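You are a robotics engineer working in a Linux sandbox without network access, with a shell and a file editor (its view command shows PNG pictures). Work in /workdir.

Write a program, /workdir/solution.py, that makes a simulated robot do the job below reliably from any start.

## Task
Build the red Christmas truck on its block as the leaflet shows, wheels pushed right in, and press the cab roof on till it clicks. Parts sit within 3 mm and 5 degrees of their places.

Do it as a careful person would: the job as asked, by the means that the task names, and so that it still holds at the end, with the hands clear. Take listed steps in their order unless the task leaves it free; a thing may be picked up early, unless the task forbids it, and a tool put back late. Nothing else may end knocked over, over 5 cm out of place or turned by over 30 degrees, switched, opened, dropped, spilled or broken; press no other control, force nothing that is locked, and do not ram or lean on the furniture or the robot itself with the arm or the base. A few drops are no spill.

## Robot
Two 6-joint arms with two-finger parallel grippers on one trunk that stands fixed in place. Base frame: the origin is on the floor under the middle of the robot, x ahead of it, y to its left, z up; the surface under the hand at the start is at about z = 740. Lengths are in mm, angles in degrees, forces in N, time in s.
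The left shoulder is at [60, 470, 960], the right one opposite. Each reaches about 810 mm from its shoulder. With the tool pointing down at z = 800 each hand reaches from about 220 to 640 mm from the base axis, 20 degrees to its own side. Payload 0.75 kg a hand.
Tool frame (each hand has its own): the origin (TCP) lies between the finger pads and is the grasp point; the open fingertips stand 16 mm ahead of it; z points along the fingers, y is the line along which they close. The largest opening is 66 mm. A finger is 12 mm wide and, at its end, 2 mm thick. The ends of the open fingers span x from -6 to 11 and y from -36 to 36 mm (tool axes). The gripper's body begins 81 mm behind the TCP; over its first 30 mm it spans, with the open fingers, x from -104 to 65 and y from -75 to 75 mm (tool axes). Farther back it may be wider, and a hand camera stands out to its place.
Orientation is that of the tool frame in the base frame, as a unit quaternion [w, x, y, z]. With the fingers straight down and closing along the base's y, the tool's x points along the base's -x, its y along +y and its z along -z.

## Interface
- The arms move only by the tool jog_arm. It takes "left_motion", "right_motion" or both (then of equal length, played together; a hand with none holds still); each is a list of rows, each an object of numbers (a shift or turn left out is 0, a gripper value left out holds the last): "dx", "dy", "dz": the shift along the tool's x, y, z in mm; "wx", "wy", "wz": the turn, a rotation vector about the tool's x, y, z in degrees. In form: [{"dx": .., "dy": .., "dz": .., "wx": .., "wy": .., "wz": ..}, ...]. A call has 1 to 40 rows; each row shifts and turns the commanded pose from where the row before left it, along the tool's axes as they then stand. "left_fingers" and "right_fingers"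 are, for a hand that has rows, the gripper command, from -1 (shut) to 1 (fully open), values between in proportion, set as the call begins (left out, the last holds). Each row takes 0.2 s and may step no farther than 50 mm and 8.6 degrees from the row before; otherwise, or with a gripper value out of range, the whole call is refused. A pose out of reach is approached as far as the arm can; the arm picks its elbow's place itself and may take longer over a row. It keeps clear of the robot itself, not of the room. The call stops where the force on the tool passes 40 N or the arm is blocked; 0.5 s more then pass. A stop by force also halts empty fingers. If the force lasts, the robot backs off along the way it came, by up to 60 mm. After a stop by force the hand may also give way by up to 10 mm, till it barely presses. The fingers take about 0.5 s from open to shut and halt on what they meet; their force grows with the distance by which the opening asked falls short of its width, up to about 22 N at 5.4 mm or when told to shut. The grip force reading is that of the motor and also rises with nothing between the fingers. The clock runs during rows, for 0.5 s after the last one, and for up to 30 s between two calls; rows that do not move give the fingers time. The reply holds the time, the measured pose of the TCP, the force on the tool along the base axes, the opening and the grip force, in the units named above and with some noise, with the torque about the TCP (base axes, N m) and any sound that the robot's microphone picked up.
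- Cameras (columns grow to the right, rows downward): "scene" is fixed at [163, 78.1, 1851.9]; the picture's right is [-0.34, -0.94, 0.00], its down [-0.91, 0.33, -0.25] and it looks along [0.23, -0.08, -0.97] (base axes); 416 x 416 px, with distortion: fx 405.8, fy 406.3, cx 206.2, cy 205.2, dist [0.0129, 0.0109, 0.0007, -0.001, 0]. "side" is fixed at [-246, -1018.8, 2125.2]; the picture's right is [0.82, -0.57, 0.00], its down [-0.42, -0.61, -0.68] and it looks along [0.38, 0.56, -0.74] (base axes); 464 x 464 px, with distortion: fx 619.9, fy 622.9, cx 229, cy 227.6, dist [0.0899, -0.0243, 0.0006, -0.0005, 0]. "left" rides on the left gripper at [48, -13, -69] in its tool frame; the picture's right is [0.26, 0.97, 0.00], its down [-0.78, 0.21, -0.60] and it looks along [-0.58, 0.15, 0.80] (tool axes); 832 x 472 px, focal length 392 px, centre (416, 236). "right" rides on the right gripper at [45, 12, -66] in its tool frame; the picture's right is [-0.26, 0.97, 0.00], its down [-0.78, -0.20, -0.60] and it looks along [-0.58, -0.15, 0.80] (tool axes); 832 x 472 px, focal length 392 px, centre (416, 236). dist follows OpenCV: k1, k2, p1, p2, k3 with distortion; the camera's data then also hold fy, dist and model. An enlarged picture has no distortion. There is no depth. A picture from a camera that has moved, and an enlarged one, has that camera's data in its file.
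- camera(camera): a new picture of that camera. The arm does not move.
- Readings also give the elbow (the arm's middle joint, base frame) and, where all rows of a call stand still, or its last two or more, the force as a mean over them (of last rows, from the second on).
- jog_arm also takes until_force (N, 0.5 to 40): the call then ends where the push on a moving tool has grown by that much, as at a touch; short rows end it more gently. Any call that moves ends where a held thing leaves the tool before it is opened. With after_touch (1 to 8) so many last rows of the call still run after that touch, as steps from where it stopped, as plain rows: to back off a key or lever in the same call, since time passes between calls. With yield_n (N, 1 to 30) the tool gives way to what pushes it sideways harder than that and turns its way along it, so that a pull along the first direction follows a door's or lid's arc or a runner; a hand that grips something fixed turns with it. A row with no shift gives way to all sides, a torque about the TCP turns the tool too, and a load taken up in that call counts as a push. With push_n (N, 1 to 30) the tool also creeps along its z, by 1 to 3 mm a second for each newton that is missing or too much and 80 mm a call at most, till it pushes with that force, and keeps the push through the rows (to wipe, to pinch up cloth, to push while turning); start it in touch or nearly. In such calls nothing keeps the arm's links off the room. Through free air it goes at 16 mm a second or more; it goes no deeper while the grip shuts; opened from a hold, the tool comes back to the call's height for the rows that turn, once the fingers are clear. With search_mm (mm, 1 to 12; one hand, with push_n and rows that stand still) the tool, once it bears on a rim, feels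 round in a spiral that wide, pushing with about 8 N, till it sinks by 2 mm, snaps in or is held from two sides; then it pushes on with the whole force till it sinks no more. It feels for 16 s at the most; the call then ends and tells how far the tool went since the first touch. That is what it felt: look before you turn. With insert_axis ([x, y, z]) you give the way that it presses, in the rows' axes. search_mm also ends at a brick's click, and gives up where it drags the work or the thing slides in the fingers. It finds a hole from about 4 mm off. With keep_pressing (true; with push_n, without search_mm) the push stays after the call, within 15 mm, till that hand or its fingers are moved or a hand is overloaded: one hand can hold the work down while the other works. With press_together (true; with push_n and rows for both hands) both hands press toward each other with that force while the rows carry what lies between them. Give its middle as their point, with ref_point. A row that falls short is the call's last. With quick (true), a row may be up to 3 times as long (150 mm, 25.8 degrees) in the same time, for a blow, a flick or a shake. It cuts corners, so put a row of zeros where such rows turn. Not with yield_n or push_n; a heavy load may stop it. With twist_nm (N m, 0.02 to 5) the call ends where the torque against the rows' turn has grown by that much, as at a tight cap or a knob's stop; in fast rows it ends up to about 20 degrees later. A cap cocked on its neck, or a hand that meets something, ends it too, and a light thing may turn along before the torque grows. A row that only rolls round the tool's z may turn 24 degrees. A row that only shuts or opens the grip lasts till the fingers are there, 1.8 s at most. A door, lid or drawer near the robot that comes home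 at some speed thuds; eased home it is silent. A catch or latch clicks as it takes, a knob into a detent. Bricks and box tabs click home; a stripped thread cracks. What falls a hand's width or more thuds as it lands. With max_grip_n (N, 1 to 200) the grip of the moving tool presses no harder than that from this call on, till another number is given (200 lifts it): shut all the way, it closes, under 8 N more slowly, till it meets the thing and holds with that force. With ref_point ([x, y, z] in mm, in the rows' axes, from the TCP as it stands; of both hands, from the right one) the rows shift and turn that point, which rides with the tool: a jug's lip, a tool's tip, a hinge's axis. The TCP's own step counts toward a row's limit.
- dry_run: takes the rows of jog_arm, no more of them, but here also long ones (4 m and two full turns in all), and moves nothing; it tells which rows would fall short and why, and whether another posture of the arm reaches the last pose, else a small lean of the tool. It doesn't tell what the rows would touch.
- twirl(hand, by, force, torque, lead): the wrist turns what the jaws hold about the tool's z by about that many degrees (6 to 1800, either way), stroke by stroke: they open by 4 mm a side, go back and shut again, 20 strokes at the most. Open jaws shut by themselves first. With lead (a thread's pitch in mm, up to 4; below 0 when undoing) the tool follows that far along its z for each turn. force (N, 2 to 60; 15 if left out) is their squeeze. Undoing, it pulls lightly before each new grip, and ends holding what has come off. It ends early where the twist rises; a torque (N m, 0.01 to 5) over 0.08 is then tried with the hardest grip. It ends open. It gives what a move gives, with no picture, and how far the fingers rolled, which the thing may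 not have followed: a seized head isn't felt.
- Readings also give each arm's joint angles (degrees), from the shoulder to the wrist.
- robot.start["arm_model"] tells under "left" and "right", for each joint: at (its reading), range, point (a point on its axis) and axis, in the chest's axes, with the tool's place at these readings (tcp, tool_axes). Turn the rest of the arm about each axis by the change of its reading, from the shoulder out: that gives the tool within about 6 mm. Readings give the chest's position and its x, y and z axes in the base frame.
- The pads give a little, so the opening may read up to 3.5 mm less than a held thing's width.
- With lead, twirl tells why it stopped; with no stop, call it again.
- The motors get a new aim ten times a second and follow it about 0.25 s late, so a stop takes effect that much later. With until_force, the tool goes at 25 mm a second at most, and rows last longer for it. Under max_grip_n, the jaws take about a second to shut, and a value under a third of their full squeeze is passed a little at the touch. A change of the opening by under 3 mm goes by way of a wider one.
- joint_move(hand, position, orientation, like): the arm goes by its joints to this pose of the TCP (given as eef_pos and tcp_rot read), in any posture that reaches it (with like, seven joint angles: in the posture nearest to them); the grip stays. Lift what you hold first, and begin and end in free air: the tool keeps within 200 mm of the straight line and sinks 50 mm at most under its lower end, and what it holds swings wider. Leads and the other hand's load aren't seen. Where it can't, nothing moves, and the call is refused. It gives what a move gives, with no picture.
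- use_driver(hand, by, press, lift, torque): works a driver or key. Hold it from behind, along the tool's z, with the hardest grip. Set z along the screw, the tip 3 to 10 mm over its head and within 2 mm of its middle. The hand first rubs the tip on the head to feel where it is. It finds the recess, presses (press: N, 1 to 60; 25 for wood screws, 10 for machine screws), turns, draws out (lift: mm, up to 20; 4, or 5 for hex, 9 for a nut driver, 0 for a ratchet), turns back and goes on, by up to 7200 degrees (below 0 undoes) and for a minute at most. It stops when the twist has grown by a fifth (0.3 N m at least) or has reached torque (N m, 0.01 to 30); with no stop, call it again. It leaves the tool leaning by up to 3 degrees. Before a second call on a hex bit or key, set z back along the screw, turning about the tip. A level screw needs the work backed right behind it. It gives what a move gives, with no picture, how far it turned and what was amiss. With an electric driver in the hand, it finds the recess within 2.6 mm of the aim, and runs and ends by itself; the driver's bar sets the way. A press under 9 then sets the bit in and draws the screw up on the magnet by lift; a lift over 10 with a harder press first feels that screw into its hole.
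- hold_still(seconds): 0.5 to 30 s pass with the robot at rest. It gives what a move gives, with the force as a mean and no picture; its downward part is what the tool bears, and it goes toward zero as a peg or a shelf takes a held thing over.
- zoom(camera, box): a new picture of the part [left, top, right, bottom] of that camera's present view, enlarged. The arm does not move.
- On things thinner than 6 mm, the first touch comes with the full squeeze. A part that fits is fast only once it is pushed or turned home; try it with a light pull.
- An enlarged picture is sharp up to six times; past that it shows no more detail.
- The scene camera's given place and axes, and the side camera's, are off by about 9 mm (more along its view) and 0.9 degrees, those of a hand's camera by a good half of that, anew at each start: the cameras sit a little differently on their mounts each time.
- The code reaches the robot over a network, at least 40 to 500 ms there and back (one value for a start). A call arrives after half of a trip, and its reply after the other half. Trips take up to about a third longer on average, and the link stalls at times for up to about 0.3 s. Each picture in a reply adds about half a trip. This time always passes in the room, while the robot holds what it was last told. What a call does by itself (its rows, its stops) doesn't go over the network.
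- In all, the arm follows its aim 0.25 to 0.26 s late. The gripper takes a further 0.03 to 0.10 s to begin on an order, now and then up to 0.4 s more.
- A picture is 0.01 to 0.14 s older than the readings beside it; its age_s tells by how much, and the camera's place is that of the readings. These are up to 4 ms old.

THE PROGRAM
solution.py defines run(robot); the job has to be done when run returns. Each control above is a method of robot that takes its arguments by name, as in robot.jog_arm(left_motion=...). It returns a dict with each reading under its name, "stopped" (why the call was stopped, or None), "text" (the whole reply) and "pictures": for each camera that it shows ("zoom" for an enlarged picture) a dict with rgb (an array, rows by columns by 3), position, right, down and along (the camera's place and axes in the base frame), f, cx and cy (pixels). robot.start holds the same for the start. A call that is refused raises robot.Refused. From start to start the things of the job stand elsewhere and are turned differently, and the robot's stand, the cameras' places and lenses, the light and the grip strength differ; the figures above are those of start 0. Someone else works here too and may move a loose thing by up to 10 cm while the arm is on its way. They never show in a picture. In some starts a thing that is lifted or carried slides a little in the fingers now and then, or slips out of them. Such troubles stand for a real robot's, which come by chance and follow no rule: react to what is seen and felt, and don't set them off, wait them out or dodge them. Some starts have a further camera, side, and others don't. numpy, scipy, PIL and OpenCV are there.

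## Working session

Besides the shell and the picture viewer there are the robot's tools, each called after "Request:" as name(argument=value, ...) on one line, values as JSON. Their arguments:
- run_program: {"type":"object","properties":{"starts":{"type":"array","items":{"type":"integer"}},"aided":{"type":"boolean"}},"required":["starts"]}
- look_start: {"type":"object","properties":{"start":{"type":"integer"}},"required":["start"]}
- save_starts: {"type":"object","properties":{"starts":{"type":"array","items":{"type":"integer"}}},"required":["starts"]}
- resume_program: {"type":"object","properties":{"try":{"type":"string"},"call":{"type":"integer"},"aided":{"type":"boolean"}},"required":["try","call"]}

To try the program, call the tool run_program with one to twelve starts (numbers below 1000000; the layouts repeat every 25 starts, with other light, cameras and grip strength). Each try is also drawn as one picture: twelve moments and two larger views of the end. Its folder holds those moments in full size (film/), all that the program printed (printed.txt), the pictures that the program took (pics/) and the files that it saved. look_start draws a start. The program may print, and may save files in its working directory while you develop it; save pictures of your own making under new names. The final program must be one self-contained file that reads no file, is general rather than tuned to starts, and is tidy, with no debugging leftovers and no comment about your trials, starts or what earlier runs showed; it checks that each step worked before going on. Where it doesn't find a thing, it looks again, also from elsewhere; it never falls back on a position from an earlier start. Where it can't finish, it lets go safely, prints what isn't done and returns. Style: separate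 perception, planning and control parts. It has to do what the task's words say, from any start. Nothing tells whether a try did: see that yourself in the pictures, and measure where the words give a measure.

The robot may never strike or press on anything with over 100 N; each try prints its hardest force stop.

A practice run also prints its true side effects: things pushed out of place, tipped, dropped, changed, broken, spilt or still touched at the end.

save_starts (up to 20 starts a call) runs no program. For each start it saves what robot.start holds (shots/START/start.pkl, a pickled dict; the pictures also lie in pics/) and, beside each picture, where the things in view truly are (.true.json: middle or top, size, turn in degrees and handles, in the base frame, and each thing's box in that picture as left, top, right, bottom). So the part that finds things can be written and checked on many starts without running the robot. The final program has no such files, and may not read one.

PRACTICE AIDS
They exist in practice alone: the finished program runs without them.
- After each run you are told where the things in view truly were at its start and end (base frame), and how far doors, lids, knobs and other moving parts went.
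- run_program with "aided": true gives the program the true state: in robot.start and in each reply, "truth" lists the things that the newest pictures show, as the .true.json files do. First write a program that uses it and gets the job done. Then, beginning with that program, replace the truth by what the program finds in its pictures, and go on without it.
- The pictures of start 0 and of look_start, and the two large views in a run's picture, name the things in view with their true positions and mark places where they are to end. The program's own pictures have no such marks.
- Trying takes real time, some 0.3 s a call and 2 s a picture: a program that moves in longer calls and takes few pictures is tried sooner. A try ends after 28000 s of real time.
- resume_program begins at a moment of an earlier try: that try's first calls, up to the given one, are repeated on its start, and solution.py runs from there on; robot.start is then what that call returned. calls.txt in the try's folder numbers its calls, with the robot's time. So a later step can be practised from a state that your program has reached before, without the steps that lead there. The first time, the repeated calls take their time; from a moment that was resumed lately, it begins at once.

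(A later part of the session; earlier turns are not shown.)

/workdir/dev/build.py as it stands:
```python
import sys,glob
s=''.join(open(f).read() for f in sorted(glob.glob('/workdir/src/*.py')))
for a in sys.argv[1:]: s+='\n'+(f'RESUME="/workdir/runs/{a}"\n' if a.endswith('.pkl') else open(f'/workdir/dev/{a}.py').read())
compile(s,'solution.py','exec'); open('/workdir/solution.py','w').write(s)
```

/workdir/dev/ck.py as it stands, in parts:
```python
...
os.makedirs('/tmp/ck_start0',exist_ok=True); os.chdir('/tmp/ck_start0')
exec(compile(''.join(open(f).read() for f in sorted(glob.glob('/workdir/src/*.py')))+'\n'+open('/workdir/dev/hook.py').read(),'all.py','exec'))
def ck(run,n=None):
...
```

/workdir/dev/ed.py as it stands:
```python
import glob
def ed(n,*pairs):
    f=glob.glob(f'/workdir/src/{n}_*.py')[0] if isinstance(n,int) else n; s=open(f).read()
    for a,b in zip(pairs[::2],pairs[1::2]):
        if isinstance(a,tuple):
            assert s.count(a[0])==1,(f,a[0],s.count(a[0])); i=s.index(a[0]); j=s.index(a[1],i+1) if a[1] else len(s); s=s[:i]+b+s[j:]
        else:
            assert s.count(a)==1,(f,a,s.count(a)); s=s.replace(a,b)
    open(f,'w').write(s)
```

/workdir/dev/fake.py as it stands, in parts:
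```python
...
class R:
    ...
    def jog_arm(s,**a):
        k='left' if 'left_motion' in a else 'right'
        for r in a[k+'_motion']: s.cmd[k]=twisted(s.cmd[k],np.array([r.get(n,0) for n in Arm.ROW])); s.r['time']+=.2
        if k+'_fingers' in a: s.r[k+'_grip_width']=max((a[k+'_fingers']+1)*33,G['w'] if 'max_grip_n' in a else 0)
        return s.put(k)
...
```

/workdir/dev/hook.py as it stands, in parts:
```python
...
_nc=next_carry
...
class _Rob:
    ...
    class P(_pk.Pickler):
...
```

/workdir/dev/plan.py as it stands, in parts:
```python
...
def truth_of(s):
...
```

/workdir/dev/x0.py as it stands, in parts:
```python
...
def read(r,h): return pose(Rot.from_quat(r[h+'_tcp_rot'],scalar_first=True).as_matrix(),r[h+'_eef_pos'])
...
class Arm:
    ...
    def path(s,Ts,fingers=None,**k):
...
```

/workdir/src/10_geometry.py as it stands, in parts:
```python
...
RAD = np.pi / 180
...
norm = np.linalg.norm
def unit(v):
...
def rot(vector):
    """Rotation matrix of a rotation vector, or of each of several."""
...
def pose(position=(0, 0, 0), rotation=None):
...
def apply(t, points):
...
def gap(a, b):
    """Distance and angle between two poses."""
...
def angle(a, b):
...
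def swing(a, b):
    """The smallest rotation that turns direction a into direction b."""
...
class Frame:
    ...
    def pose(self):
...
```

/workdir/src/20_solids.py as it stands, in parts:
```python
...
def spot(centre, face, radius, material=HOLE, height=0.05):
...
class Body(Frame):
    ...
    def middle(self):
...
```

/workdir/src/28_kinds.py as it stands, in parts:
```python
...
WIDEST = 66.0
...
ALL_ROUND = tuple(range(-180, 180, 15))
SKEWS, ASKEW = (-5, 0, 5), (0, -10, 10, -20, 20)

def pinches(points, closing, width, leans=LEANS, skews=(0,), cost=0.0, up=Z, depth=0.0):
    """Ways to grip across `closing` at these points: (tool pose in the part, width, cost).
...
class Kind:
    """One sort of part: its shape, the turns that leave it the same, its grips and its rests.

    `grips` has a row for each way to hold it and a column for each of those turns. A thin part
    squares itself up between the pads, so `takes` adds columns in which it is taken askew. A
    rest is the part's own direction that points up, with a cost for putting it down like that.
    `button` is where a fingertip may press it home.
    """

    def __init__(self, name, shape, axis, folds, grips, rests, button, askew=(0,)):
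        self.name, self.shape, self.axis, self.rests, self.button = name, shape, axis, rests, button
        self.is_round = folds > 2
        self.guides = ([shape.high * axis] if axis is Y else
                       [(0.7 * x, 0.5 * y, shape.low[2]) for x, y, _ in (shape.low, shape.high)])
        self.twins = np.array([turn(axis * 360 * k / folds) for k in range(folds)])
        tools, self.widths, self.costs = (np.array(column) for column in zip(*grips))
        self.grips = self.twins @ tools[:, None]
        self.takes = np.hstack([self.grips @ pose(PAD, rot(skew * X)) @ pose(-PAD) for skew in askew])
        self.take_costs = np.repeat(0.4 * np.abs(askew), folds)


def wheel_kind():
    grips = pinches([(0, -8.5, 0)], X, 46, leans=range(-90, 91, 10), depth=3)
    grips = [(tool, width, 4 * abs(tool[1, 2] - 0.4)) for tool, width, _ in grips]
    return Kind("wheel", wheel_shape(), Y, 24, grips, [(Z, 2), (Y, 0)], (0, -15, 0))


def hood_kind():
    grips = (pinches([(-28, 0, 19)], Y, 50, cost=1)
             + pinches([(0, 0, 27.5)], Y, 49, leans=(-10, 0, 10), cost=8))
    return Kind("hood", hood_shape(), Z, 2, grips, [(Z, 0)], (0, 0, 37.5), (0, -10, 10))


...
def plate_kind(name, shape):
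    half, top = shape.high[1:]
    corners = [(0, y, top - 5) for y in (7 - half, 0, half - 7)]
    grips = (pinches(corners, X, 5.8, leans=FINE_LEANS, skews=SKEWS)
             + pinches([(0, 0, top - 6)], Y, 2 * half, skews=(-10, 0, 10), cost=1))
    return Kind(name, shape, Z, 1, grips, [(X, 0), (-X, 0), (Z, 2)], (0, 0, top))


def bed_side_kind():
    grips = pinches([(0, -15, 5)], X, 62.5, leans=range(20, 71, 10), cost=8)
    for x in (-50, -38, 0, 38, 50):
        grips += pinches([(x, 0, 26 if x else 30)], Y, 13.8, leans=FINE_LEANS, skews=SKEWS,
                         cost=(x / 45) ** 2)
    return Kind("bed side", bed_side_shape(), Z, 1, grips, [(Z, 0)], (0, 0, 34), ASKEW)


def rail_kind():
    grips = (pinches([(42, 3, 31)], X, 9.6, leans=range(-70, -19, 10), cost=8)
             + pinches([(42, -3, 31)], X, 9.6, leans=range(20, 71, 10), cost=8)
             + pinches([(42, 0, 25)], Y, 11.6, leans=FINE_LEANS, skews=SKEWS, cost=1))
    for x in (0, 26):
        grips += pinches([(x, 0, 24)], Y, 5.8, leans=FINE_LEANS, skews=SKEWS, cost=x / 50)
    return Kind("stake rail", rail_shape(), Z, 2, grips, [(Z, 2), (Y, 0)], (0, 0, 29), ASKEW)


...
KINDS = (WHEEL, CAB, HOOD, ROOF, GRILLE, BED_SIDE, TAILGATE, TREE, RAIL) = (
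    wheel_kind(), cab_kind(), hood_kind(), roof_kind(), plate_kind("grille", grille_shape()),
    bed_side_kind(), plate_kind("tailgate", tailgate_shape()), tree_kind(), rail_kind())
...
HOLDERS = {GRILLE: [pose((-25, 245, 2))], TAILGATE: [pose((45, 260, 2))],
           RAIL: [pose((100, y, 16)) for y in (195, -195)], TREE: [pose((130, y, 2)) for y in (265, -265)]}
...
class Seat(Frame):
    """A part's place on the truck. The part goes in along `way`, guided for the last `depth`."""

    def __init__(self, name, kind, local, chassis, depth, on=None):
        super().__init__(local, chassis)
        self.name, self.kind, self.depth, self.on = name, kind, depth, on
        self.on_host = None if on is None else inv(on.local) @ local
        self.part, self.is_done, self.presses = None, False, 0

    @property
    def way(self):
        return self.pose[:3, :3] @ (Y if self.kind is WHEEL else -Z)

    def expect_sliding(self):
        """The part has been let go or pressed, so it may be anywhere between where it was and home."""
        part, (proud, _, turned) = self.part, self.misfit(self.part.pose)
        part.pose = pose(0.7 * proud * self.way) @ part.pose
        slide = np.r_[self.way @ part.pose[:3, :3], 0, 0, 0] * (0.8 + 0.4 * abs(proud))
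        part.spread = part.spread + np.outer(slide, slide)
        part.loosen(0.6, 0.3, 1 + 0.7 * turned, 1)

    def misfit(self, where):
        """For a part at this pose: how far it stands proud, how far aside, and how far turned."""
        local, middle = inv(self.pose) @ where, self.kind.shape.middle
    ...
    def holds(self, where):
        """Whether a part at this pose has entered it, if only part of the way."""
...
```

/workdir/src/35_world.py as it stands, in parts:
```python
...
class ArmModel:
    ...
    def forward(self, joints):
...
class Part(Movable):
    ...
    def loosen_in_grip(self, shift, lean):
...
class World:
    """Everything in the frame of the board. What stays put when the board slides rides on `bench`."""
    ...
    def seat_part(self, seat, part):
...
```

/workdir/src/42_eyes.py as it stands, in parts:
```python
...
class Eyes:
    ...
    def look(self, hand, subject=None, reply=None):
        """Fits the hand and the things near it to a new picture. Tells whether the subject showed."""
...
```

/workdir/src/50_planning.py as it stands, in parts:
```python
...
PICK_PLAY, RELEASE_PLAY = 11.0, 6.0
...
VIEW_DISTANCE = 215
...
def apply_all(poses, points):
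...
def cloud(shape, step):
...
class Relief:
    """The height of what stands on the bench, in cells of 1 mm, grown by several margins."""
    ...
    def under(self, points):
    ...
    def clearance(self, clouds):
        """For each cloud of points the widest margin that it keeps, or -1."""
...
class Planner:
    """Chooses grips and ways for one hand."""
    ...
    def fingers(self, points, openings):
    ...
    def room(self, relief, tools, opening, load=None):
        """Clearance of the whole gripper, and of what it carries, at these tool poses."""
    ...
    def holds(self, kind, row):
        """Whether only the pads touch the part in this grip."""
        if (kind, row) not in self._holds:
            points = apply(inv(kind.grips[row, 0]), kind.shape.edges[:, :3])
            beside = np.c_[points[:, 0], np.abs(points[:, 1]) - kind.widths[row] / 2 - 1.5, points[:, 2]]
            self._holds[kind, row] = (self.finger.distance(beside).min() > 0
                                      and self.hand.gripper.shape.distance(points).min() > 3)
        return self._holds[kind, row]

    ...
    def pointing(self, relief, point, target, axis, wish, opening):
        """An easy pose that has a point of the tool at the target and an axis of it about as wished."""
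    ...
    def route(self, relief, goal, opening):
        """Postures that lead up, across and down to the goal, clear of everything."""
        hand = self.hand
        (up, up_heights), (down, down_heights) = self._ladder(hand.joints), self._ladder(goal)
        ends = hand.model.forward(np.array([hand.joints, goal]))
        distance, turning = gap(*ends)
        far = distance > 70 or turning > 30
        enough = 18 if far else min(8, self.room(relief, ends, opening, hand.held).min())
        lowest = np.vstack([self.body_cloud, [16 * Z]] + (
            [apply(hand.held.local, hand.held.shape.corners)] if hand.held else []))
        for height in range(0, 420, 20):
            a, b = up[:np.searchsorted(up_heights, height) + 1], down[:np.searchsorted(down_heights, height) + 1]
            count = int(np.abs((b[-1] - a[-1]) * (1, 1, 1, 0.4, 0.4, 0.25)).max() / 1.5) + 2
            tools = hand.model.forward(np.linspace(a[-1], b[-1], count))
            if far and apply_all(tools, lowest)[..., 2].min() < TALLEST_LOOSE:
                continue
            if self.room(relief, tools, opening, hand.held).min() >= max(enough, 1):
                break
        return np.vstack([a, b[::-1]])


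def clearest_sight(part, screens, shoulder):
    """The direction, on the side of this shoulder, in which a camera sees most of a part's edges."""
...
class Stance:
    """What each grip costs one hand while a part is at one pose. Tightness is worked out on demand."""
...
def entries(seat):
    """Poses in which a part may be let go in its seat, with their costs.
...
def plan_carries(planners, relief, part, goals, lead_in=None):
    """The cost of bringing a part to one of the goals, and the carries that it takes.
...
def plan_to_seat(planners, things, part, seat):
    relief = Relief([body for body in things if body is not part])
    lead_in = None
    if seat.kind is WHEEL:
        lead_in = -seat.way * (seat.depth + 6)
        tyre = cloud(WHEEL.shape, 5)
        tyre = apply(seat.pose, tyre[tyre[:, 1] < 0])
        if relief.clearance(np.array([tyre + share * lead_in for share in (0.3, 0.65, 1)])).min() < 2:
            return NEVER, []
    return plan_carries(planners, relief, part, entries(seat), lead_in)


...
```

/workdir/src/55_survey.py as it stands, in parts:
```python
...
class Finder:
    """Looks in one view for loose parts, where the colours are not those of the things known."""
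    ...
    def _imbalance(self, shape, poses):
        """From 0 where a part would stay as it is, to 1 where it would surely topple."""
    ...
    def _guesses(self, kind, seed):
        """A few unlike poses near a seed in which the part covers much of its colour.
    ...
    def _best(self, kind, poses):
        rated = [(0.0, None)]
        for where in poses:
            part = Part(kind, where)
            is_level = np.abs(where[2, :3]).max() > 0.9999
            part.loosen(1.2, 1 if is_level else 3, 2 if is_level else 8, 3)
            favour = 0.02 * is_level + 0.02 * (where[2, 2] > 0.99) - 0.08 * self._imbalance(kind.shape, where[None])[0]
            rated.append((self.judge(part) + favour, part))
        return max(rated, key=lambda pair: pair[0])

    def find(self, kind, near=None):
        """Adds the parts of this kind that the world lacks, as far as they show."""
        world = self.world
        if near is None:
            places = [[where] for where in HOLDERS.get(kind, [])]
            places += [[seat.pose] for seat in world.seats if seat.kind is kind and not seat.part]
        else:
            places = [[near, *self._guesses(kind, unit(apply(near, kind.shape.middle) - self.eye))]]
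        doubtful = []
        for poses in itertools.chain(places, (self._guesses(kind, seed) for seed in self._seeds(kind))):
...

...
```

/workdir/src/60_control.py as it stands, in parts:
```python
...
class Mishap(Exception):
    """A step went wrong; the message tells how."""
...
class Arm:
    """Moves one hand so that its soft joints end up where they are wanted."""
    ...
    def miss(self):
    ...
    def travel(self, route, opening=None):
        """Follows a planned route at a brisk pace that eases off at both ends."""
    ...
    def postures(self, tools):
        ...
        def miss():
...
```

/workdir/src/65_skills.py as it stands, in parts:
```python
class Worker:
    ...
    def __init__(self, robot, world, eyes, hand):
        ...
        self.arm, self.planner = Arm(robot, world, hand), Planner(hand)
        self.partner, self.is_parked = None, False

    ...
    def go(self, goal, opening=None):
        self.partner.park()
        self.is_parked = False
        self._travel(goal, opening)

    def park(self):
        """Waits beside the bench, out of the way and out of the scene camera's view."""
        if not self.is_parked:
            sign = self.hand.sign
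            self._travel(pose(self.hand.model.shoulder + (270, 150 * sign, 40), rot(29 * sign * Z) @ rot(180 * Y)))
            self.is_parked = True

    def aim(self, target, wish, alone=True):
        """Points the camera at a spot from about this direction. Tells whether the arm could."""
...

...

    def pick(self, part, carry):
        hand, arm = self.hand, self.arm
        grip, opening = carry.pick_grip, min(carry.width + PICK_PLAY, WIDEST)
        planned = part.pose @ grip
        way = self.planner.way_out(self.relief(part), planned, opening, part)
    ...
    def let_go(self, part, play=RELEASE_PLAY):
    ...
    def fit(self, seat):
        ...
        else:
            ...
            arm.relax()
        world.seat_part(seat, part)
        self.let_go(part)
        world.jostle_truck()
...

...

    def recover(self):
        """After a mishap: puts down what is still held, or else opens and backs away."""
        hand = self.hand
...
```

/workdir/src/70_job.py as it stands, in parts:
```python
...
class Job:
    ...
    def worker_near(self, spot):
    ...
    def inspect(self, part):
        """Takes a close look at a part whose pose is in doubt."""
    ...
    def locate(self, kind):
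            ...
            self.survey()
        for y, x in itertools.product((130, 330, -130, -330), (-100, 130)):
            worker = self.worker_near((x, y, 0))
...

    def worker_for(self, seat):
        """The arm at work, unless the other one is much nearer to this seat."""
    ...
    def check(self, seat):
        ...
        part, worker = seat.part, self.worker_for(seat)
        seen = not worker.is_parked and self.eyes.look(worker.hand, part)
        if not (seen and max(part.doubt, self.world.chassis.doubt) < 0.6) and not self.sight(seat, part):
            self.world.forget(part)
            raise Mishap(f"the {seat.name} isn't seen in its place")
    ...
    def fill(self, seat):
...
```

View /tmp/a.png

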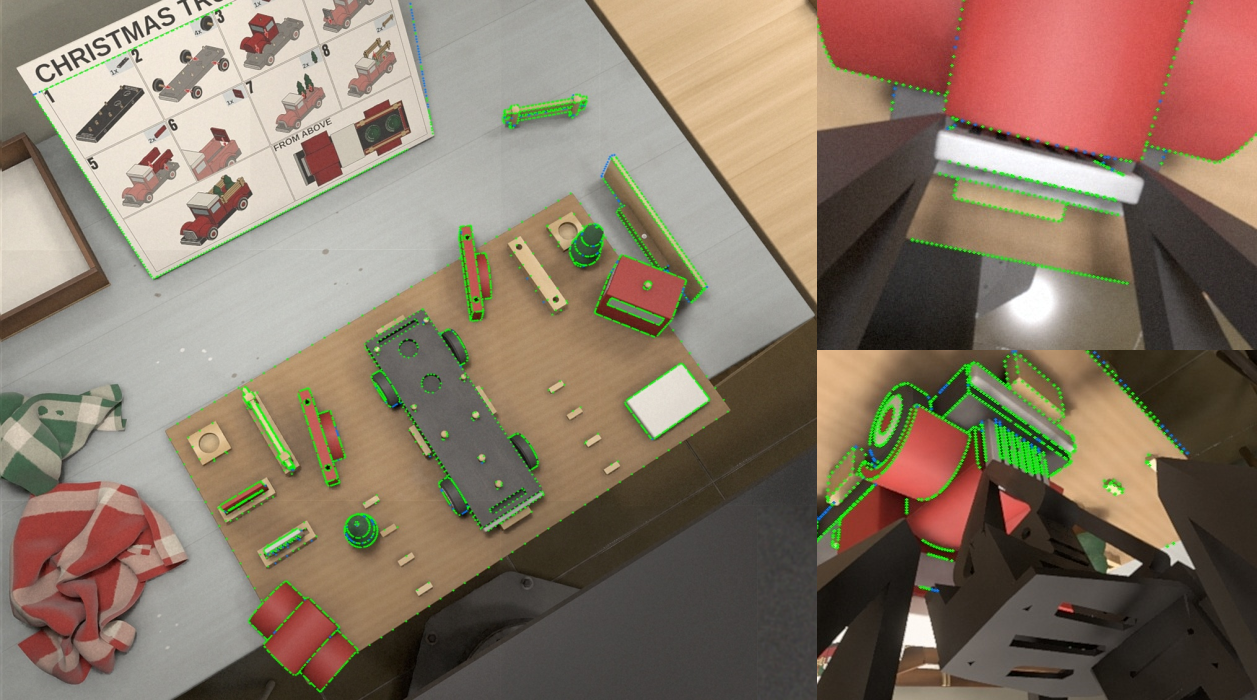

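```bash
cd /workdir && cat > /tmp/e.py <<'E'
import sys; sys.path.insert(0,'/workdir/dev')
from ed import ed
ed(65,('''        self.partner, self.is_parked = None, False''','''    def go('''),'''        self.partner, self.is_parked, self.is_helping = None, False, False

    def relief(self, *but):
        return Relief([body for body in self.world.things if body not in (*but, self.hand.held)])

    def _relief_with_partner(self):
        """The other arm is given a wide berth."""
        others = [] if self.partner.is_parked else self.partner.hand.bodies
        return Relief([body for body in self.world.things if body is not self.hand.held]
                      + [Body(body.name, body.shape, pose((x, y, 20)) @ body.pose)
                         for body in others for x in (-15, 15) for y in (-15, 15)])

    def _travel(self, goal, opening=None):
        """Goes to a pose by a clear way. The fingers don't open till they have room."""
        hand, relief = self.hand, self._relief_with_partner()
        for _ in range(3):
            widest = max(hand.opening, opening or 0)
            route = self.planner.route(relief, self.arm.postures(goal), widest)
            roomy = np.argmax(self.planner.room(relief, hand.model.forward(route), widest) >= 8)
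            if roomy and widest > hand.opening + 1:
                self.arm.travel(route[:roomy + 1])
                route = route[roomy:]
            self.arm.travel(route, opening)
            if self.arm.miss() < Arm.FAR_OFF:
                return
        raise Mishap(f"the {hand.side} arm fell short of its goal")

''',
'''            self.is_parked = True
''','''            self.is_parked, self.is_helping = True, False
''',
('''    def aim(''','''    def pick('''),'''    def aim(self, target, wish):
        """Points the camera at a spot from about this direction. Tells whether the arm could."""
        if not self.is_helping:
            self.partner.park()
        camera, distance = self.hand.camera.local, VIEW_DISTANCE + 25 * self.is_helping
        sight = camera[:3, :3] @ unit((0, -0.2, 1))
        goal = self.planner.pointing(self._relief_with_partner(), camera[:3, 3] + distance * sight,
                                     target, sight, wish, WIDEST)
        if goal is not None:
            self.is_parked = False
            self._travel(goal, None if self.hand.held else WIDEST)
        return goal is not None

    def view(self, target, wish, subject):
        """Looks at a spot. Tells whether the subject showed."""
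        return self.aim(target, wish) and self.eyes.look(self.hand, subject)

    def watch(self, shift=0.4, lean=1.0):
        """Measures how the held part sits in the fingers, with the other hand's camera first if it is near."""
        part = self.hand.held
        part.loosen_in_grip(shift, lean)
        seen, missed = False, False
        for worker in (self.partner, self):
            if not worker.is_parked:
                seen |= self.eyes.look(worker.hand, None if seen else part)
                missed |= part.match is not None
        if self.hand.opening < 2 or (missed and not seen):
            raise Mishap(f"the {part.name} isn't seen in the fingers")

    def lend_an_eye(self, part):
        """Comes to look at the part in the other hand, whose own camera may see it only edge-on."""
        screens = self.world.things + self.partner.hand.bodies
        part.loosen_in_grip(1, 3)
        self.is_helping = True
        self.view(part.middle, clearest_sight(part, screens, self.hand.model.shoulder), part)
        self.is_helping = not self.is_parked

''',
'''        grip, opening = carry.pick_grip, min(carry.width + PICK_PLAY, WIDEST)
''','''        grip, opening = carry.pick_grip, min(carry.width + PICK_PLAY, WIDEST)
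''',
'''        world.seat_part(seat, part)
        self.let_go(part)''','''        self.partner.park()
        world.seat_part(seat, part)
        self.let_go(part)''',
'''        hand = self.hand
        if self.is_parked:
            return
''','''        hand = self.hand
        if self.is_parked or self.is_helping:
            return self.park()
''')
ed(70,'''    def park(self):
        for worker in self.workers:
''','''    @property
    def helper_first(self):
        return sorted(self.workers, key=lambda worker: not worker.is_helping)

    def park(self):
        for worker in self.helper_first:
''','''    def recover(self):
        for worker in self.workers:''','''    def recover(self):
        for worker in self.helper_first:''',
'''        seen = not worker.is_parked and self.eyes.look(worker.hand, part)
        if not (seen and max(part.doubt, self.world.chassis.doubt) < 0.6) and not self.sight(seat, part):
''','''        if not self.sight(seat, part):
''',
('''        for y, x in itertools.product((130''','''    def worker_for('''),'''        for spot in [None] + [(x, y, 70) for y in (130, 330, -130, -330) for x in (-100, 130)]:
            if spot and self.worker_near(spot).aim(spot, -Z):
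                self.eyes.look(self.worker_near(spot).hand)
                Finder(world, self.eyes.last_view).find(kind)
            for part in world.loose:
                if part.kind is kind and part.is_doubtful:
                    self.inspect(part)
            if any(part.kind is kind for part in world.loose):
                return

''')
ed(28,'''        part.pose = pose(0.7 * proud * self.way) @ part.pose
''','''        home = min(self.pose @ self.kind.twins, key=lambda twin: gap(twin, part.pose)[1])
        part.pose = pose(-0.3 * max(proud, 0) * self.way) @ home
''','''    grips = [(tool, width, 4 * abs(tool[1, 2] - 0.4)) for tool, width, _ in grips]
''','''    grips += pinches([(0, -6.5, 0)], X, 46, leans=range(-90, -19, 10), cost=3)
    grips = [(tool, width, cost + 4 * abs(tool[1, 2] - 0.4)) for tool, width, cost in grips]
''')
ed(55,'''            favour = 0.02 * is_level + 0.02 * (where[2, 2] > 0.99) - 0.08 * self._imbalance(kind.shape, where[None])[0]
''','''            favour = (0.02 * is_level + 0.02 * (where[2, 2] > 0.99)
                      + 0.1 * any(where is held for held in HOLDERS.get(kind, []))
                      - 0.08 * self._imbalance(kind.shape, where[None])[0])
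''','''            places = [[near, *self._guesses(kind, unit(apply(near, kind.shape.middle) - self.eye))]]
''','''            places = [[near, *(held for held in HOLDERS.get(kind, []) if gap(held, near)[0] < 60),
                       *self._guesses(kind, unit(apply(near, kind.shape.middle) - self.eye))]]
''')
E
python /tmp/e.py && cat > dev/plan4.py <<'E'
# plans for parts dropped in their stable poses: python dev/plan4.py N kinds...
exec(open('/workdir/dev/ck.py').read())
import pickle
def stable(k):
    pts=k.shape.corners; com=np.mean([s.corners.mean(0)*ConvexHull(s.corners).volume for s in k.shape.bulk],0)/np.mean([ConvexHull(s.corners).volume for s in k.shape.bulk]); out=[]
    for e in ConvexHull(pts).equations:
        up=-e[:3]
        if any((k.twins[:,:3,:3]@up@u).max()>np.cos((9 if k.is_round else 4)*RAD) for u in out): continue
        R=swing(up,Z); P=(pts-com)@R.T; low=P[P[:,2]<P[:,2].min()+.3][:,:2]
        try: m=-ConvexHull(low).equations[:,2].max()
        except Exception: continue
        if m>(.2 if k.is_round else .12*-P[:,2].min()): out.append(up)
    return out
rng=np.random.default_rng(1); N=int(sys.argv[1])
for k in KINDS:
    if sys.argv[2:] and not any(a in k.name for a in sys.argv[2:]): continue
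    for up in stable(k):
        res=[]
        for n in range(N):
            s=int(rng.choice([1,5,12,23])); W=World(pickle.load(open(f'/workdir/shots/{s}/start.pkl','rb'))); fill(W,truth_of(s)); PL=[Planner(h) for h in W.hands]
            seat=[q for q in W.seats if q.kind is k][-1]
            for q in W.seats:
                p=min((p for p in W.loose if p.kind is q.kind),key=lambda p:norm(p.middle-q.pose[:3,3]*(1,4,1)))
                if q is seat: break
                p.pose=q.pose; W.seat_part(q,p)
            R=Relief([b for b in W.things if b is not p]); pts=cloud(k.shape,5)
            while True:
                T=pose((rng.uniform(-190,230),rng.uniform(-330,330),0),rot(rng.uniform(0,360)*Z)@swing(up,Z))@pose(-k.shape.middle); P=apply(T,pts); u=R.under(P)
                if u.max()<.5 and np.ptp(u)<.5: break
            T[2,3]+=u.max()-P[:,2].min(); p.pose=T; r=_nc(PL,W,seat)
            res.append(f"NONE{p.middle[:2].round()}" if r is None else f"{r[1].cost:.0f}"+('' if r[2] else 'r' if r[0] is p else 'c'))
        print(k.name,up.round(2).tolist(),' '.join(res),flush=True)
E
(timeout 560 python dev/plan4.py 6 wheel cab hood roof tree > /tmp/p1.txt 2>&1 &) ; timeout 560 python dev/plan4.py 6 grille bed tail rail > /tmp/p2.txt 2>&1; cat /tmp/p1.txt /tmp/p2.txt | sed -E 's/-?0\.0([],])/0\1/g; s/\. +/ /g'
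```

```text
wheel [-0.68, -0.64, -0.36] 15 15r 18r 29 12 0c
wheel [0, -1.0, 0] 29 7c 7c 18r 7c 18r
wheel [0.1, 0, -1.0] NONE[214 26.] 22r 7c 41r 10 10
wheel [0, 1.0, 0] 54r NONE[208 -99.] 29r 29r 44r 7c
cab [-0.32, 0, -0.95] NONE[ -25 -239.] NONE[ -40 -189.] NONE[ 218 -325.] NONE[ -78 -203.] NONE[ -35 -244.] NONE[ -84 -189.]
cab [0, -0.21, -0.98] NONE[ 16 115.] NONE[ -9 176.] NONE[ -11 -230.] NONE[ -55 -216.] NONE[ -34 -242.] NONE[ -49 -206.]
cab [1.0, 0, 0] NONE[-127 -192.] NONE[ -49 -207.] NONE[ 24 158.] NONE[ -20 -234.] NONE[ -38 -210.] NONE[ -17 -201.]
cab [0, -1.0, 0] 12 4 4 4 4 4
cab [0, 0, 1.0] 0 0 0 0 0 0
hood [0, 0, 1.0] 1 1 1 12 5 1
grille [-1.0, 0, 0] NONE[ 209 -235.] NONE[-141 82.] NONE[ -72 -188.] NONE[-101 219.] NONE[115 102.] NONE[-144 -196.]
grille [1.0, 0, 0] NONE[-101 -242.] NONE[ -25 -177.] NONE[ 205 -197.] NONE[-102 267.] NONE[-38 172.] NONE[ -2 -85.]
bed side [0, 0.53, -0.85] NONE[214 26.] NONE[ -74 -241.] NONE[212 300.] NONE[ -48 -243.] NONE[-107 -169.] NONE[-104 -97.]
bed side [0, 0, 1.0] 0 16 19r 5 8r 2
bed side [0, 0, -1.0] NONE[  98 -113.] NONE[207 308.] NONE[110 116.] NONE[ -95 -268.] NONE[-116 213.] NONE[  27 -245.]
bed side [0, -1.0, 0] NONE[ 201 -176.] 23 16 31 15 NONE[-122 213.]
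bed side [0, 1.0, 0] NONE[ -3 152.] NONE[ -75 -103.] NONE[ 143 -120.] NONE[ -47 -257.] NONE[-109 273.] NONE[-109 -87.]
tailgate [-1.0, 0, 0] NONE[ -52 -247.] NONE[  99 -106.] NONE[ 74 121.] NONE[-142 -247.] NONE[-25 168.] NONE[ 45 118.]
tailgate [1.0, 0, 0] NONE[ -19 -232.] NONE[-140 -187.] NONE[-54 189.] NONE[-95 215.] NONE[ -35 -244.] NONE[226 254.]
stake rail [0, -1.0, 0] NONE[  90 -128.] NONE[-100 -120.] NONE[ -84 -180.] NONE[ -37 -182.] NONE[  6 120.] NONE[-88 258.]
stake rail [0, 0, -1.0] NONE[ -58 -193.] NONE[-113 -173.] NONE[  66 -160.] NONE[-112 234.] NONE[119 123.] NONE[210 122.]
```

```bash
cd /workdir && sed -n '/^def wheel_shape/,$p' src/25_kit.py; sed -n '/^def finger_shape/,/^def link/p' src/2[056]*.py; sed -n '/^def board_shape/,/^def /p' src/2[56]*.py
```

```text
def wheel_shape():
    return Shape([lathe((0, 0, 0), -Y, [(0, 21), (2, 23), (12, 23), (14, 21)], TYRE, sides=32),
                  peg((0, 0, 0), 3.9, 22, Y),
                  spot((0, -14, 0), -Y, 15, WHITE, 0.3), spot((0, -14, 0), -Y, 8.3, RED, 0.8)])


def fender(near, far):
    a = np.linspace(-66.7, 66.7, 11) * RAD
    return [Solid([(r * np.sin(b), y, r * np.cos(b) - 10) for b in pair for y in (near, far)
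                   for r in (28, 34)], RED) for pair in zip(a, a[1:])]


def hood_shape():
    a = np.linspace(0, np.pi, 19)
    section = [(24.9, 0), (-24.9, 0), *zip(24.9 * np.cos(a), 24 + 13.5 * np.sin(a))]
    return Shape([Solid([(x, y, z) for x in (-34.85, 34.85) for y, z in section], RED)]
                 + fender(24.9, 57.9) + fender(-24.9, -57.9))


def cab_shape():
    solids = [box((0, 0, 36), (56, 84, 72), RED, bevel=1.5), peg((0, 0, 72), 4, 8)]
    for side in (1, -1):
        solids += [patch((side * 28, 0, 54.5), side * X, (0, 68, 24), GLASS),
                   patch((0, side * 42, 54.5), side * Y, (40, 0, 24), GLASS)]
    return Shape(solids)


def roof_shape():
    return Shape([box((0, 0, 7), (57.4, 87.4, 14), WHITE, bevel=1.8), spot((0, 0, 0), -Z, 4.2, SLATE)])


def grille_shape():
    return Shape([box((0, 0, 22), (5.9, 45.7, 44), WHITE, bevel=0.6)]
                 + [patch((side * 2.95, y, 23), side * X, (0, 3, 30), TYRE)
                    for y in np.linspace(-16, 16, 6) for side in (1, -1)])


def tailgate_shape():
    return Shape([box((0, 0, 22), (5.9, 53.8, 44), RED, bevel=0.6)]
                 + [patch((side * 2.95, 0, 22), side * X, (0, 46, 5), WHITE) for side in (1, -1)])


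def bed_side_shape():
    return Shape([box((0, 0, 17), (115.8, 13.8, 34), RED)] + fender(-6.9, -22.9)
                 + [spot((x, 0, 34), Z, 3.5, DARK_RED) for x in (-42, 42)])


def rail_shape():
    solids = [box((0, 0, z), (111.6, 5.8, 9.7), WOOD) for z in (11, 24)]
    for x in (-42, 42):
        solids += [box((x, 0, 15.85), (9.6, 11.6, 31.7), WOOD), peg((x, 0, 0), 3, 12, -Z)]
    return Shape(solids)


def tree_shape():
    tiers = ([(24, 19), (32, 19), (50, 9.2)], [(46, 16.5), (54, 16.5), (72, 7.4)],
             [(68.5, 12.5), (79, 12.5), (100, 2)])
    return Shape([lathe((0, 0, 0), Z, [(0, 10.8), (24, 10.8)], BARK)]
                 + [lathe((0, 0, 0), Z, tier, GREEN) for tier in tiers])


def finger_corners(side, levels):
    return [(x, side * y, z) for z, xs, ys in levels for x in xs for y in ys]


def finger_shape(side, margin=0.0):
    """One finger in tool axes, shut. It is a wedge whose inner face leans in towards the tip."""
    m = margin
    wedge = [(16 + m, (-1.1 - m, 8.9 + m), (-m, 1.6 + m)), (-45, (-22.8 - m, 20.8 + m), (5.9 - m, 28.8 + m))]
    root = [wedge[1], (-53, (-29, 26), (6, 32)), (-62, (-29, 26), (6, 33)), (-81, (-23, 19), (8, 33))]
    return Shape([Solid(finger_corners(side, levels), ROBOT) for levels in (wedge, root)])
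def finger_shape(side, margin=0.0):
    """One finger in tool axes, shut. It is a wedge whose inner face leans in towards the tip."""
    m = margin
    wedge = [(16 + m, (-1.1 - m, 8.9 + m), (-m, 1.6 + m)), (-45, (-22.8 - m, 20.8 + m), (5.9 - m, 28.8 + m))]
    root = [wedge[1], (-53, (-29, 26), (6, 32)), (-62, (-29, 26), (6, 33)), (-81, (-23, 19), (8, 33))]
    return Shape([Solid(finger_corners(side, levels), ROBOT) for levels in (wedge, root)])


def gripper_shape(camera_y):
    """The gripper behind its fingers: bar, motor, wrist and the two cameras."""
    bracket = [(x, y, z) for y in (-24, 24)
               for x, z in ((-34, -118), (-34, -139), (-70, -143), (-108, -121), (-100, -99))]
    return Shape([box((-2.5, 0, -91), (45, 152, 24), ROBOT), box((1, 0, -102), (72, 40, 4), ROBOT),
                  box((-8, 0, -120), (54, 50, 36), ROBOT), Solid(bracket, ROBOT),
                  box((35, camera_y, -89), (34, 10, 10), ROBOT),
                  box((54, camera_y, -79), (24, 24, 26), ROBOT, bevel=5),
                  lathe((0, 0, 0), -Z, [(138, 25), (148, 36), (235, 38)], ROBOT, sides=10)])


def link_shape(length, radius):
def board_shape():
    solids = [box((0, 0, -4.25), (349.6, 609.6, 8.5), BOARD), box((0, 0, 8), (200, 60, 16), SHADE)]
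    for side in (1, -1):
        solids += [box((x, side * 135, 3), (6.7, 19.7, 6), WOOD) for x in (-155, -115, -75, -35)]
        solids += [box((130, side * 265, 4.45), (39.6, 39.6, 8.9), WOOD),
                   box((100, side * 195, 8.95), (107.6, 19.6, 17.9), WOOD),
                   box((-5, side * 47, 10.9), (39.6, 7.8, 21.8), WOOD)]
        solids += [spot((x, side * 195, 17.9), Z, 4.1, SHADE) for x in (58, 142)]
    solids += [box((x, 0, 10.9), (7.8, 39.6, 21.8), WOOD) for x in (-143.5, 137.5)]
    for x, y in ((-25, 245), (45, 260)):
        solids += [box((x, y, 5.95), (21.7, 67.6, 11.9), WOOD),
                   patch((x, y, 11.9), Z, (8, 58.2, 0), SHADE)]
    return Shape(solids)


def peg(foot, radius, height, axis=Z):
```

```bash
cd /workdir && cat > /tmp/t.py <<'E'
exec(open('/workdir/dev/ck.py').read())
import pickle
W=World(pickle.load(open(f'/workdir/shots/1/start.pkl','rb'))); fill(W,truth_of(1)); P=Planner(W.hands[1]); W.parts=[]
R=Relief(W.things)
for k,up,rows in ((RAIL,Y,range(24)),(RAIL,-Y,range(24)),(BED_SIDE,-Y,range(12)),(GRILLE,X,None)):
    T=pose((-20,-230,0),rot(20*Z)@swing(up,Z))@pose(-k.shape.middle); T[2,3]-=apply(T,k.shape.corners)[:,2].min()
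    S=Stance(P,R,k,T,k.take_costs,PICK_PLAY,k.takes); a=S.costs.copy()
    rows=np.array(rows) if rows else np.nonzero((k.widths>10)&(a<1000))[0][::3]
    tools=T@k.grips[rows,0]; w=k.widths[rows]
    print(k.name,up,'\n tilt',angle(tools[:,:3,2],-Z).round().astype(int),'\n post',a[rows].astype(int),'\n holds',np.array([P.holds(k,r) for r in rows])*1,'\n fing',R.clearance(apply_all(tools,P.fingers(P.finger_cloud,w))),'\n body',R.clearance(apply_all(tools,P.body_cloud)))
E
python /tmp/t.py | sed -E 's/ +/ /g'
```

```text
stake rail [0. 1. 0.] 
 tilt [ 20 20 30 30 40 40 50 50 60 60 70 70 110 110 120 120 130 130 140 140 150 150 160 160] 
 post [ 0 0 0 1 1 3 1 4 2 7 4 11 10 3 7 2 4 1 3 1 1 0 0 0] 
 holds [0 0 0 0 0 0 0 0 0 0 0 0 0 0 0 0 0 0 0 0 0 0 0 0] 
 fing [ 3 3 3 3 3 3 3 3 2 2 0 3 -1 -1 -1 -1 -1 -1 -1 -1 -1 -1 -1 -1] 
 body [18 18 12 12 5 1 1 -1 -1 -1 -1 -1 -1 -1 -1 -1 -1 -1 -1 -1 -1 -1 -1 -1]
stake rail [-0. -1. -0.] 
 tilt [160 160 150 150 140 140 130 130 120 120 110 110 70 70 60 60 50 50 40 40 30 30 20 20] 
 post [ 0 0 0 1 1 3 1 4 2 7 4 11 15 10 9 4 5 2 3 1 1 0 0 0] 
 holds [0 0 0 0 0 0 0 0 0 0 0 0 0 0 0 0 0 0 0 0 0 0 0 0] 
 fing [-1 -1 -1 -1 -1 -1 -1 -1 -1 -1 -1 -1 3 -1 2 2 3 3 3 3 3 3 3 3] 
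 body [-1 -1 -1 -1 -1 -1 -1 -1 -1 -1 -1 -1 -1 -1 -1 -1 12 -1 18 -1 18 12 18 18]
bed side [-0. -1. -0.] 
 tilt [70 70 60 60 50 50 40 40 30 30 20 20] 
 post [11 4 7 2 4 1 3 1 1 0 0 0] 
 holds [1 1 1 1 1 1 1 1 1 1 1 1] 
 fing [12 12 12 12 12 12 12 12 12 12 12 12] 
 body [-1 -1 3 -1 18 12 18 18 18 18 18 18]
grille [1. 0. 0.] 
 tilt [70 60 50 41 40 31 30 22 20] 
 post [ 7 10 9 13 8 14 14 12 19] 
 holds [1 1 1 1 1 1 1 1 1] 
 fing [-1 -1 -1 -1 -1 -1 -1 -1 -1] 
 body [-1 -1 -1 5 12 12 18 18 18]
```

```bash
cd /workdir && cat > /tmp/e.py <<'E'
import sys; sys.path.insert(0,'/workdir/dev')
from ed import ed
ed(28,'''SKEWS, ASKEW =''','''FRAIL = 8
SKEWS, ASKEW =''',
'''leans=(-10, 0, 10), cost=8))''','''leans=(-10, 0, 10), cost=7))''',
'''             + pinches([(0, 0, top - 6)], Y, 2 * half, skews=(-10, 0, 10), cost=1))
''','''             + pinches([(0, 0, top - 6)], Y, 2 * half, skews=(-10, 0, 10), cost=1))
    for side in (1, -1):
        grips += pinches([(3.8 * side, 0, top - 5)], Y, 2 * half, leans=side * np.arange(45, 91, 5), cost=3)
''',
'''    grips = pinches([(0, -15, 5)], X, 62.5, leans=range(20, 71, 10), cost=8)
''','''    grips = (pinches([(0, -15, 5)], X, 62.5, leans=range(-180, 180, 10), cost=FRAIL)
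             + pinches([(x, 0, 17) for x in (-40, 40)], Z, 34, leans=ALL_ROUND, up=Y, cost=2))
''','''grips, [(Z, 0)], (0, 0, 34), ASKEW)''','''grips, [(Z, 0), (-Y, 0)], (0, 0, 34), ASKEW)''',
('''    grips = (pinches([(42, 3, 31)]''','''             + pinches([(42, 0, 25)]'''),'''    grips = (pinches([(x, 5.8, 31.7) for x in (-42, 42)], X, 9.6, leans=range(-70, -19, 5), cost=FRAIL, depth=1.2)
             + pinches([(x, 0.5, 17.5) for x in (-26, 0, 26)], Z, 22.7, up=Y, cost=1)
''',
'''    `button` is where a fingertip may press it home.
''','''    `button` is where a fingertip may press it home. A frail grip serves only to turn it over.
''')
ed(50,'''self.finger.distance(beside).min() > 0
''','''self.finger.distance(beside).min() > -0.6
''','''    return plan_carries(planners, relief, part, entries(seat), lead_in)
''','''    frailty = 25 * (part.kind.costs[:, None] >= FRAIL)
    goals = [(where, cost + frailty) for where, cost in entries(seat)]
    return plan_carries(planners, relief, part, goals, lead_in)
''')
ed('/workdir/dev/plan4.py','''r=_nc(PL,W,seat)''','''t0=_t.time(); r=_nc(PL,W,seat); dt=_t.time()-t0''','''else 'c'))''','''else 'c')); res[-1]+=f'({dt:.0f}s)'*(dt>8)''')
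E
python /tmp/e.py; (timeout 500 python dev/plan4.py 5 roof tree grille > /tmp/p1.txt 2>&1 &) ; timeout 500 python dev/plan4.py 4 bed rail > /tmp/p2.txt 2>&1; cat /tmp/p1.txt /tmp/p2.txt | sed -E 's/-?0\.0([],])/0\1/g; s/\. +/ /g'
```

```text
roof [1.0, 0, 0] NONE[ 209 -235.] NONE[-80 165.] NONE[222 305.] NONE[ 195 -304.] NONE[  59 -158.]
roof [0, 0, -1.0] NONE[ 73 128.] NONE[  -4 -192.] NONE[-117 -203.] NONE[-101 -239.] NONE[ -62 -215.]
roof [0, 0, 1.0] 5 13 2 2 5
grille [-1.0, 0, 0] 41r 29r NONE[202 -36.] NONE[134 135.] 33r
grille [1.0, 0, 0] 3c 40r NONE[142 -75.] 51r NONE[216 -68.]
tree [0.98, 0.16, -0.11] 10 NONE[149 70.] 12 9 NONE[  8 124.]
tree [0, 0, 1.0] 3 3 1 4 3
tree [0, 0, -1.0] NONE[ 212 -201.] NONE[-140 -187.] NONE[  12 -116.] NONE[-95 215.] NONE[ 25 -86.]
bed side [0, 0.53, -0.85] NONE[-101 -242.] NONE[  31 -232.] 112r NONE[  29 -126.]
bed side [0, 0, 1.0] 5 7 26r 26r
bed side [0, 0, -1.0] 54r 71r 62r 56r
bed side [0, -1.0, 0] 49 39 96r 41
bed side [0, 1.0, 0] NONE[ 227 -302.] 60r NONE[ 201 -176.] NONE[  19 -211.]
stake rail [0, -1.0, 0] 27r 25r 22r 24r
stake rail [0, 0, -1.0] NONE[ 13 -94.] NONE[63 92.] NONE[-46 326.] NONE[ 143 -120.]
```

```bash
cd /workdir && sed -i "s/G\['w'\] if 'max_grip_n' in a else 0/(8 if any(f.name=='draw_board' for f in _tb.extract_stack()) else G['w']) if 'max_grip_n' in a else 0/" dev/fake.py && python dev/build.py hook truthsurvey && python dev/fake.py 8 | cut -c1-110 | tail -12 && python dev/build.py hook
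```

```text
 508.4 PRESS roof
 537.2 == grille 0.3s grille [-25. 245. 24.] cost 9 l w46 tilt30 gaze10 skew0 spare23 at[ 0. 0. 38.] short5/0
 596.7 == left bed side 0.9s bed side [ 53. 142. 17.] cost 9 l w14 tilt5 gaze31 skew0 spare33 at[ 0. 0. 30.]
 636.0 == left bed side 0.2s bed side [-108. 238. 16.] cost 9 l w14 tilt21 gaze20 skew5 spare10 at[ 0. 0. 30.]
 699.6 == right bed side 0.1s bed side [ 133. -132. 17.] cost 1 r w14 tilt10 gaze27 skew0 spare22 at[ 0. 0. 30
 757.7 == tailgate 0.2s tailgate [ 45. 260. 24.] cost 19 l w6 tilt45 gaze11 skew5 spare4 at[ 0. 0. 39.] short2
 847.6 == rear tree 0.1s tree [-66. 162. 50.] cost 2 r w25 tilt30 gaze10 skew0 spare21 at[ 0. 2. 70.] short0/0
 919.9 == front tree 0.1s tree [ 79. -263. 50.] cost 0 r w33 tilt10 gaze46 skew0 spare19 at[ 1. -0. 45.] short
 980.0 == left stake rail 0.1s stake rail [100. 195. 26.] cost 4 l w6 tilt30 gaze14 skew5 spare17 at[ 0. 0. 24
1058.3 == right stake rail 0.1s stake rail [ 306. -321. 13.] cost 13 r w6 tilt25 gaze62 skew5 spare30 at[-26. 
1194.5 END cpu 17 MB 188
```

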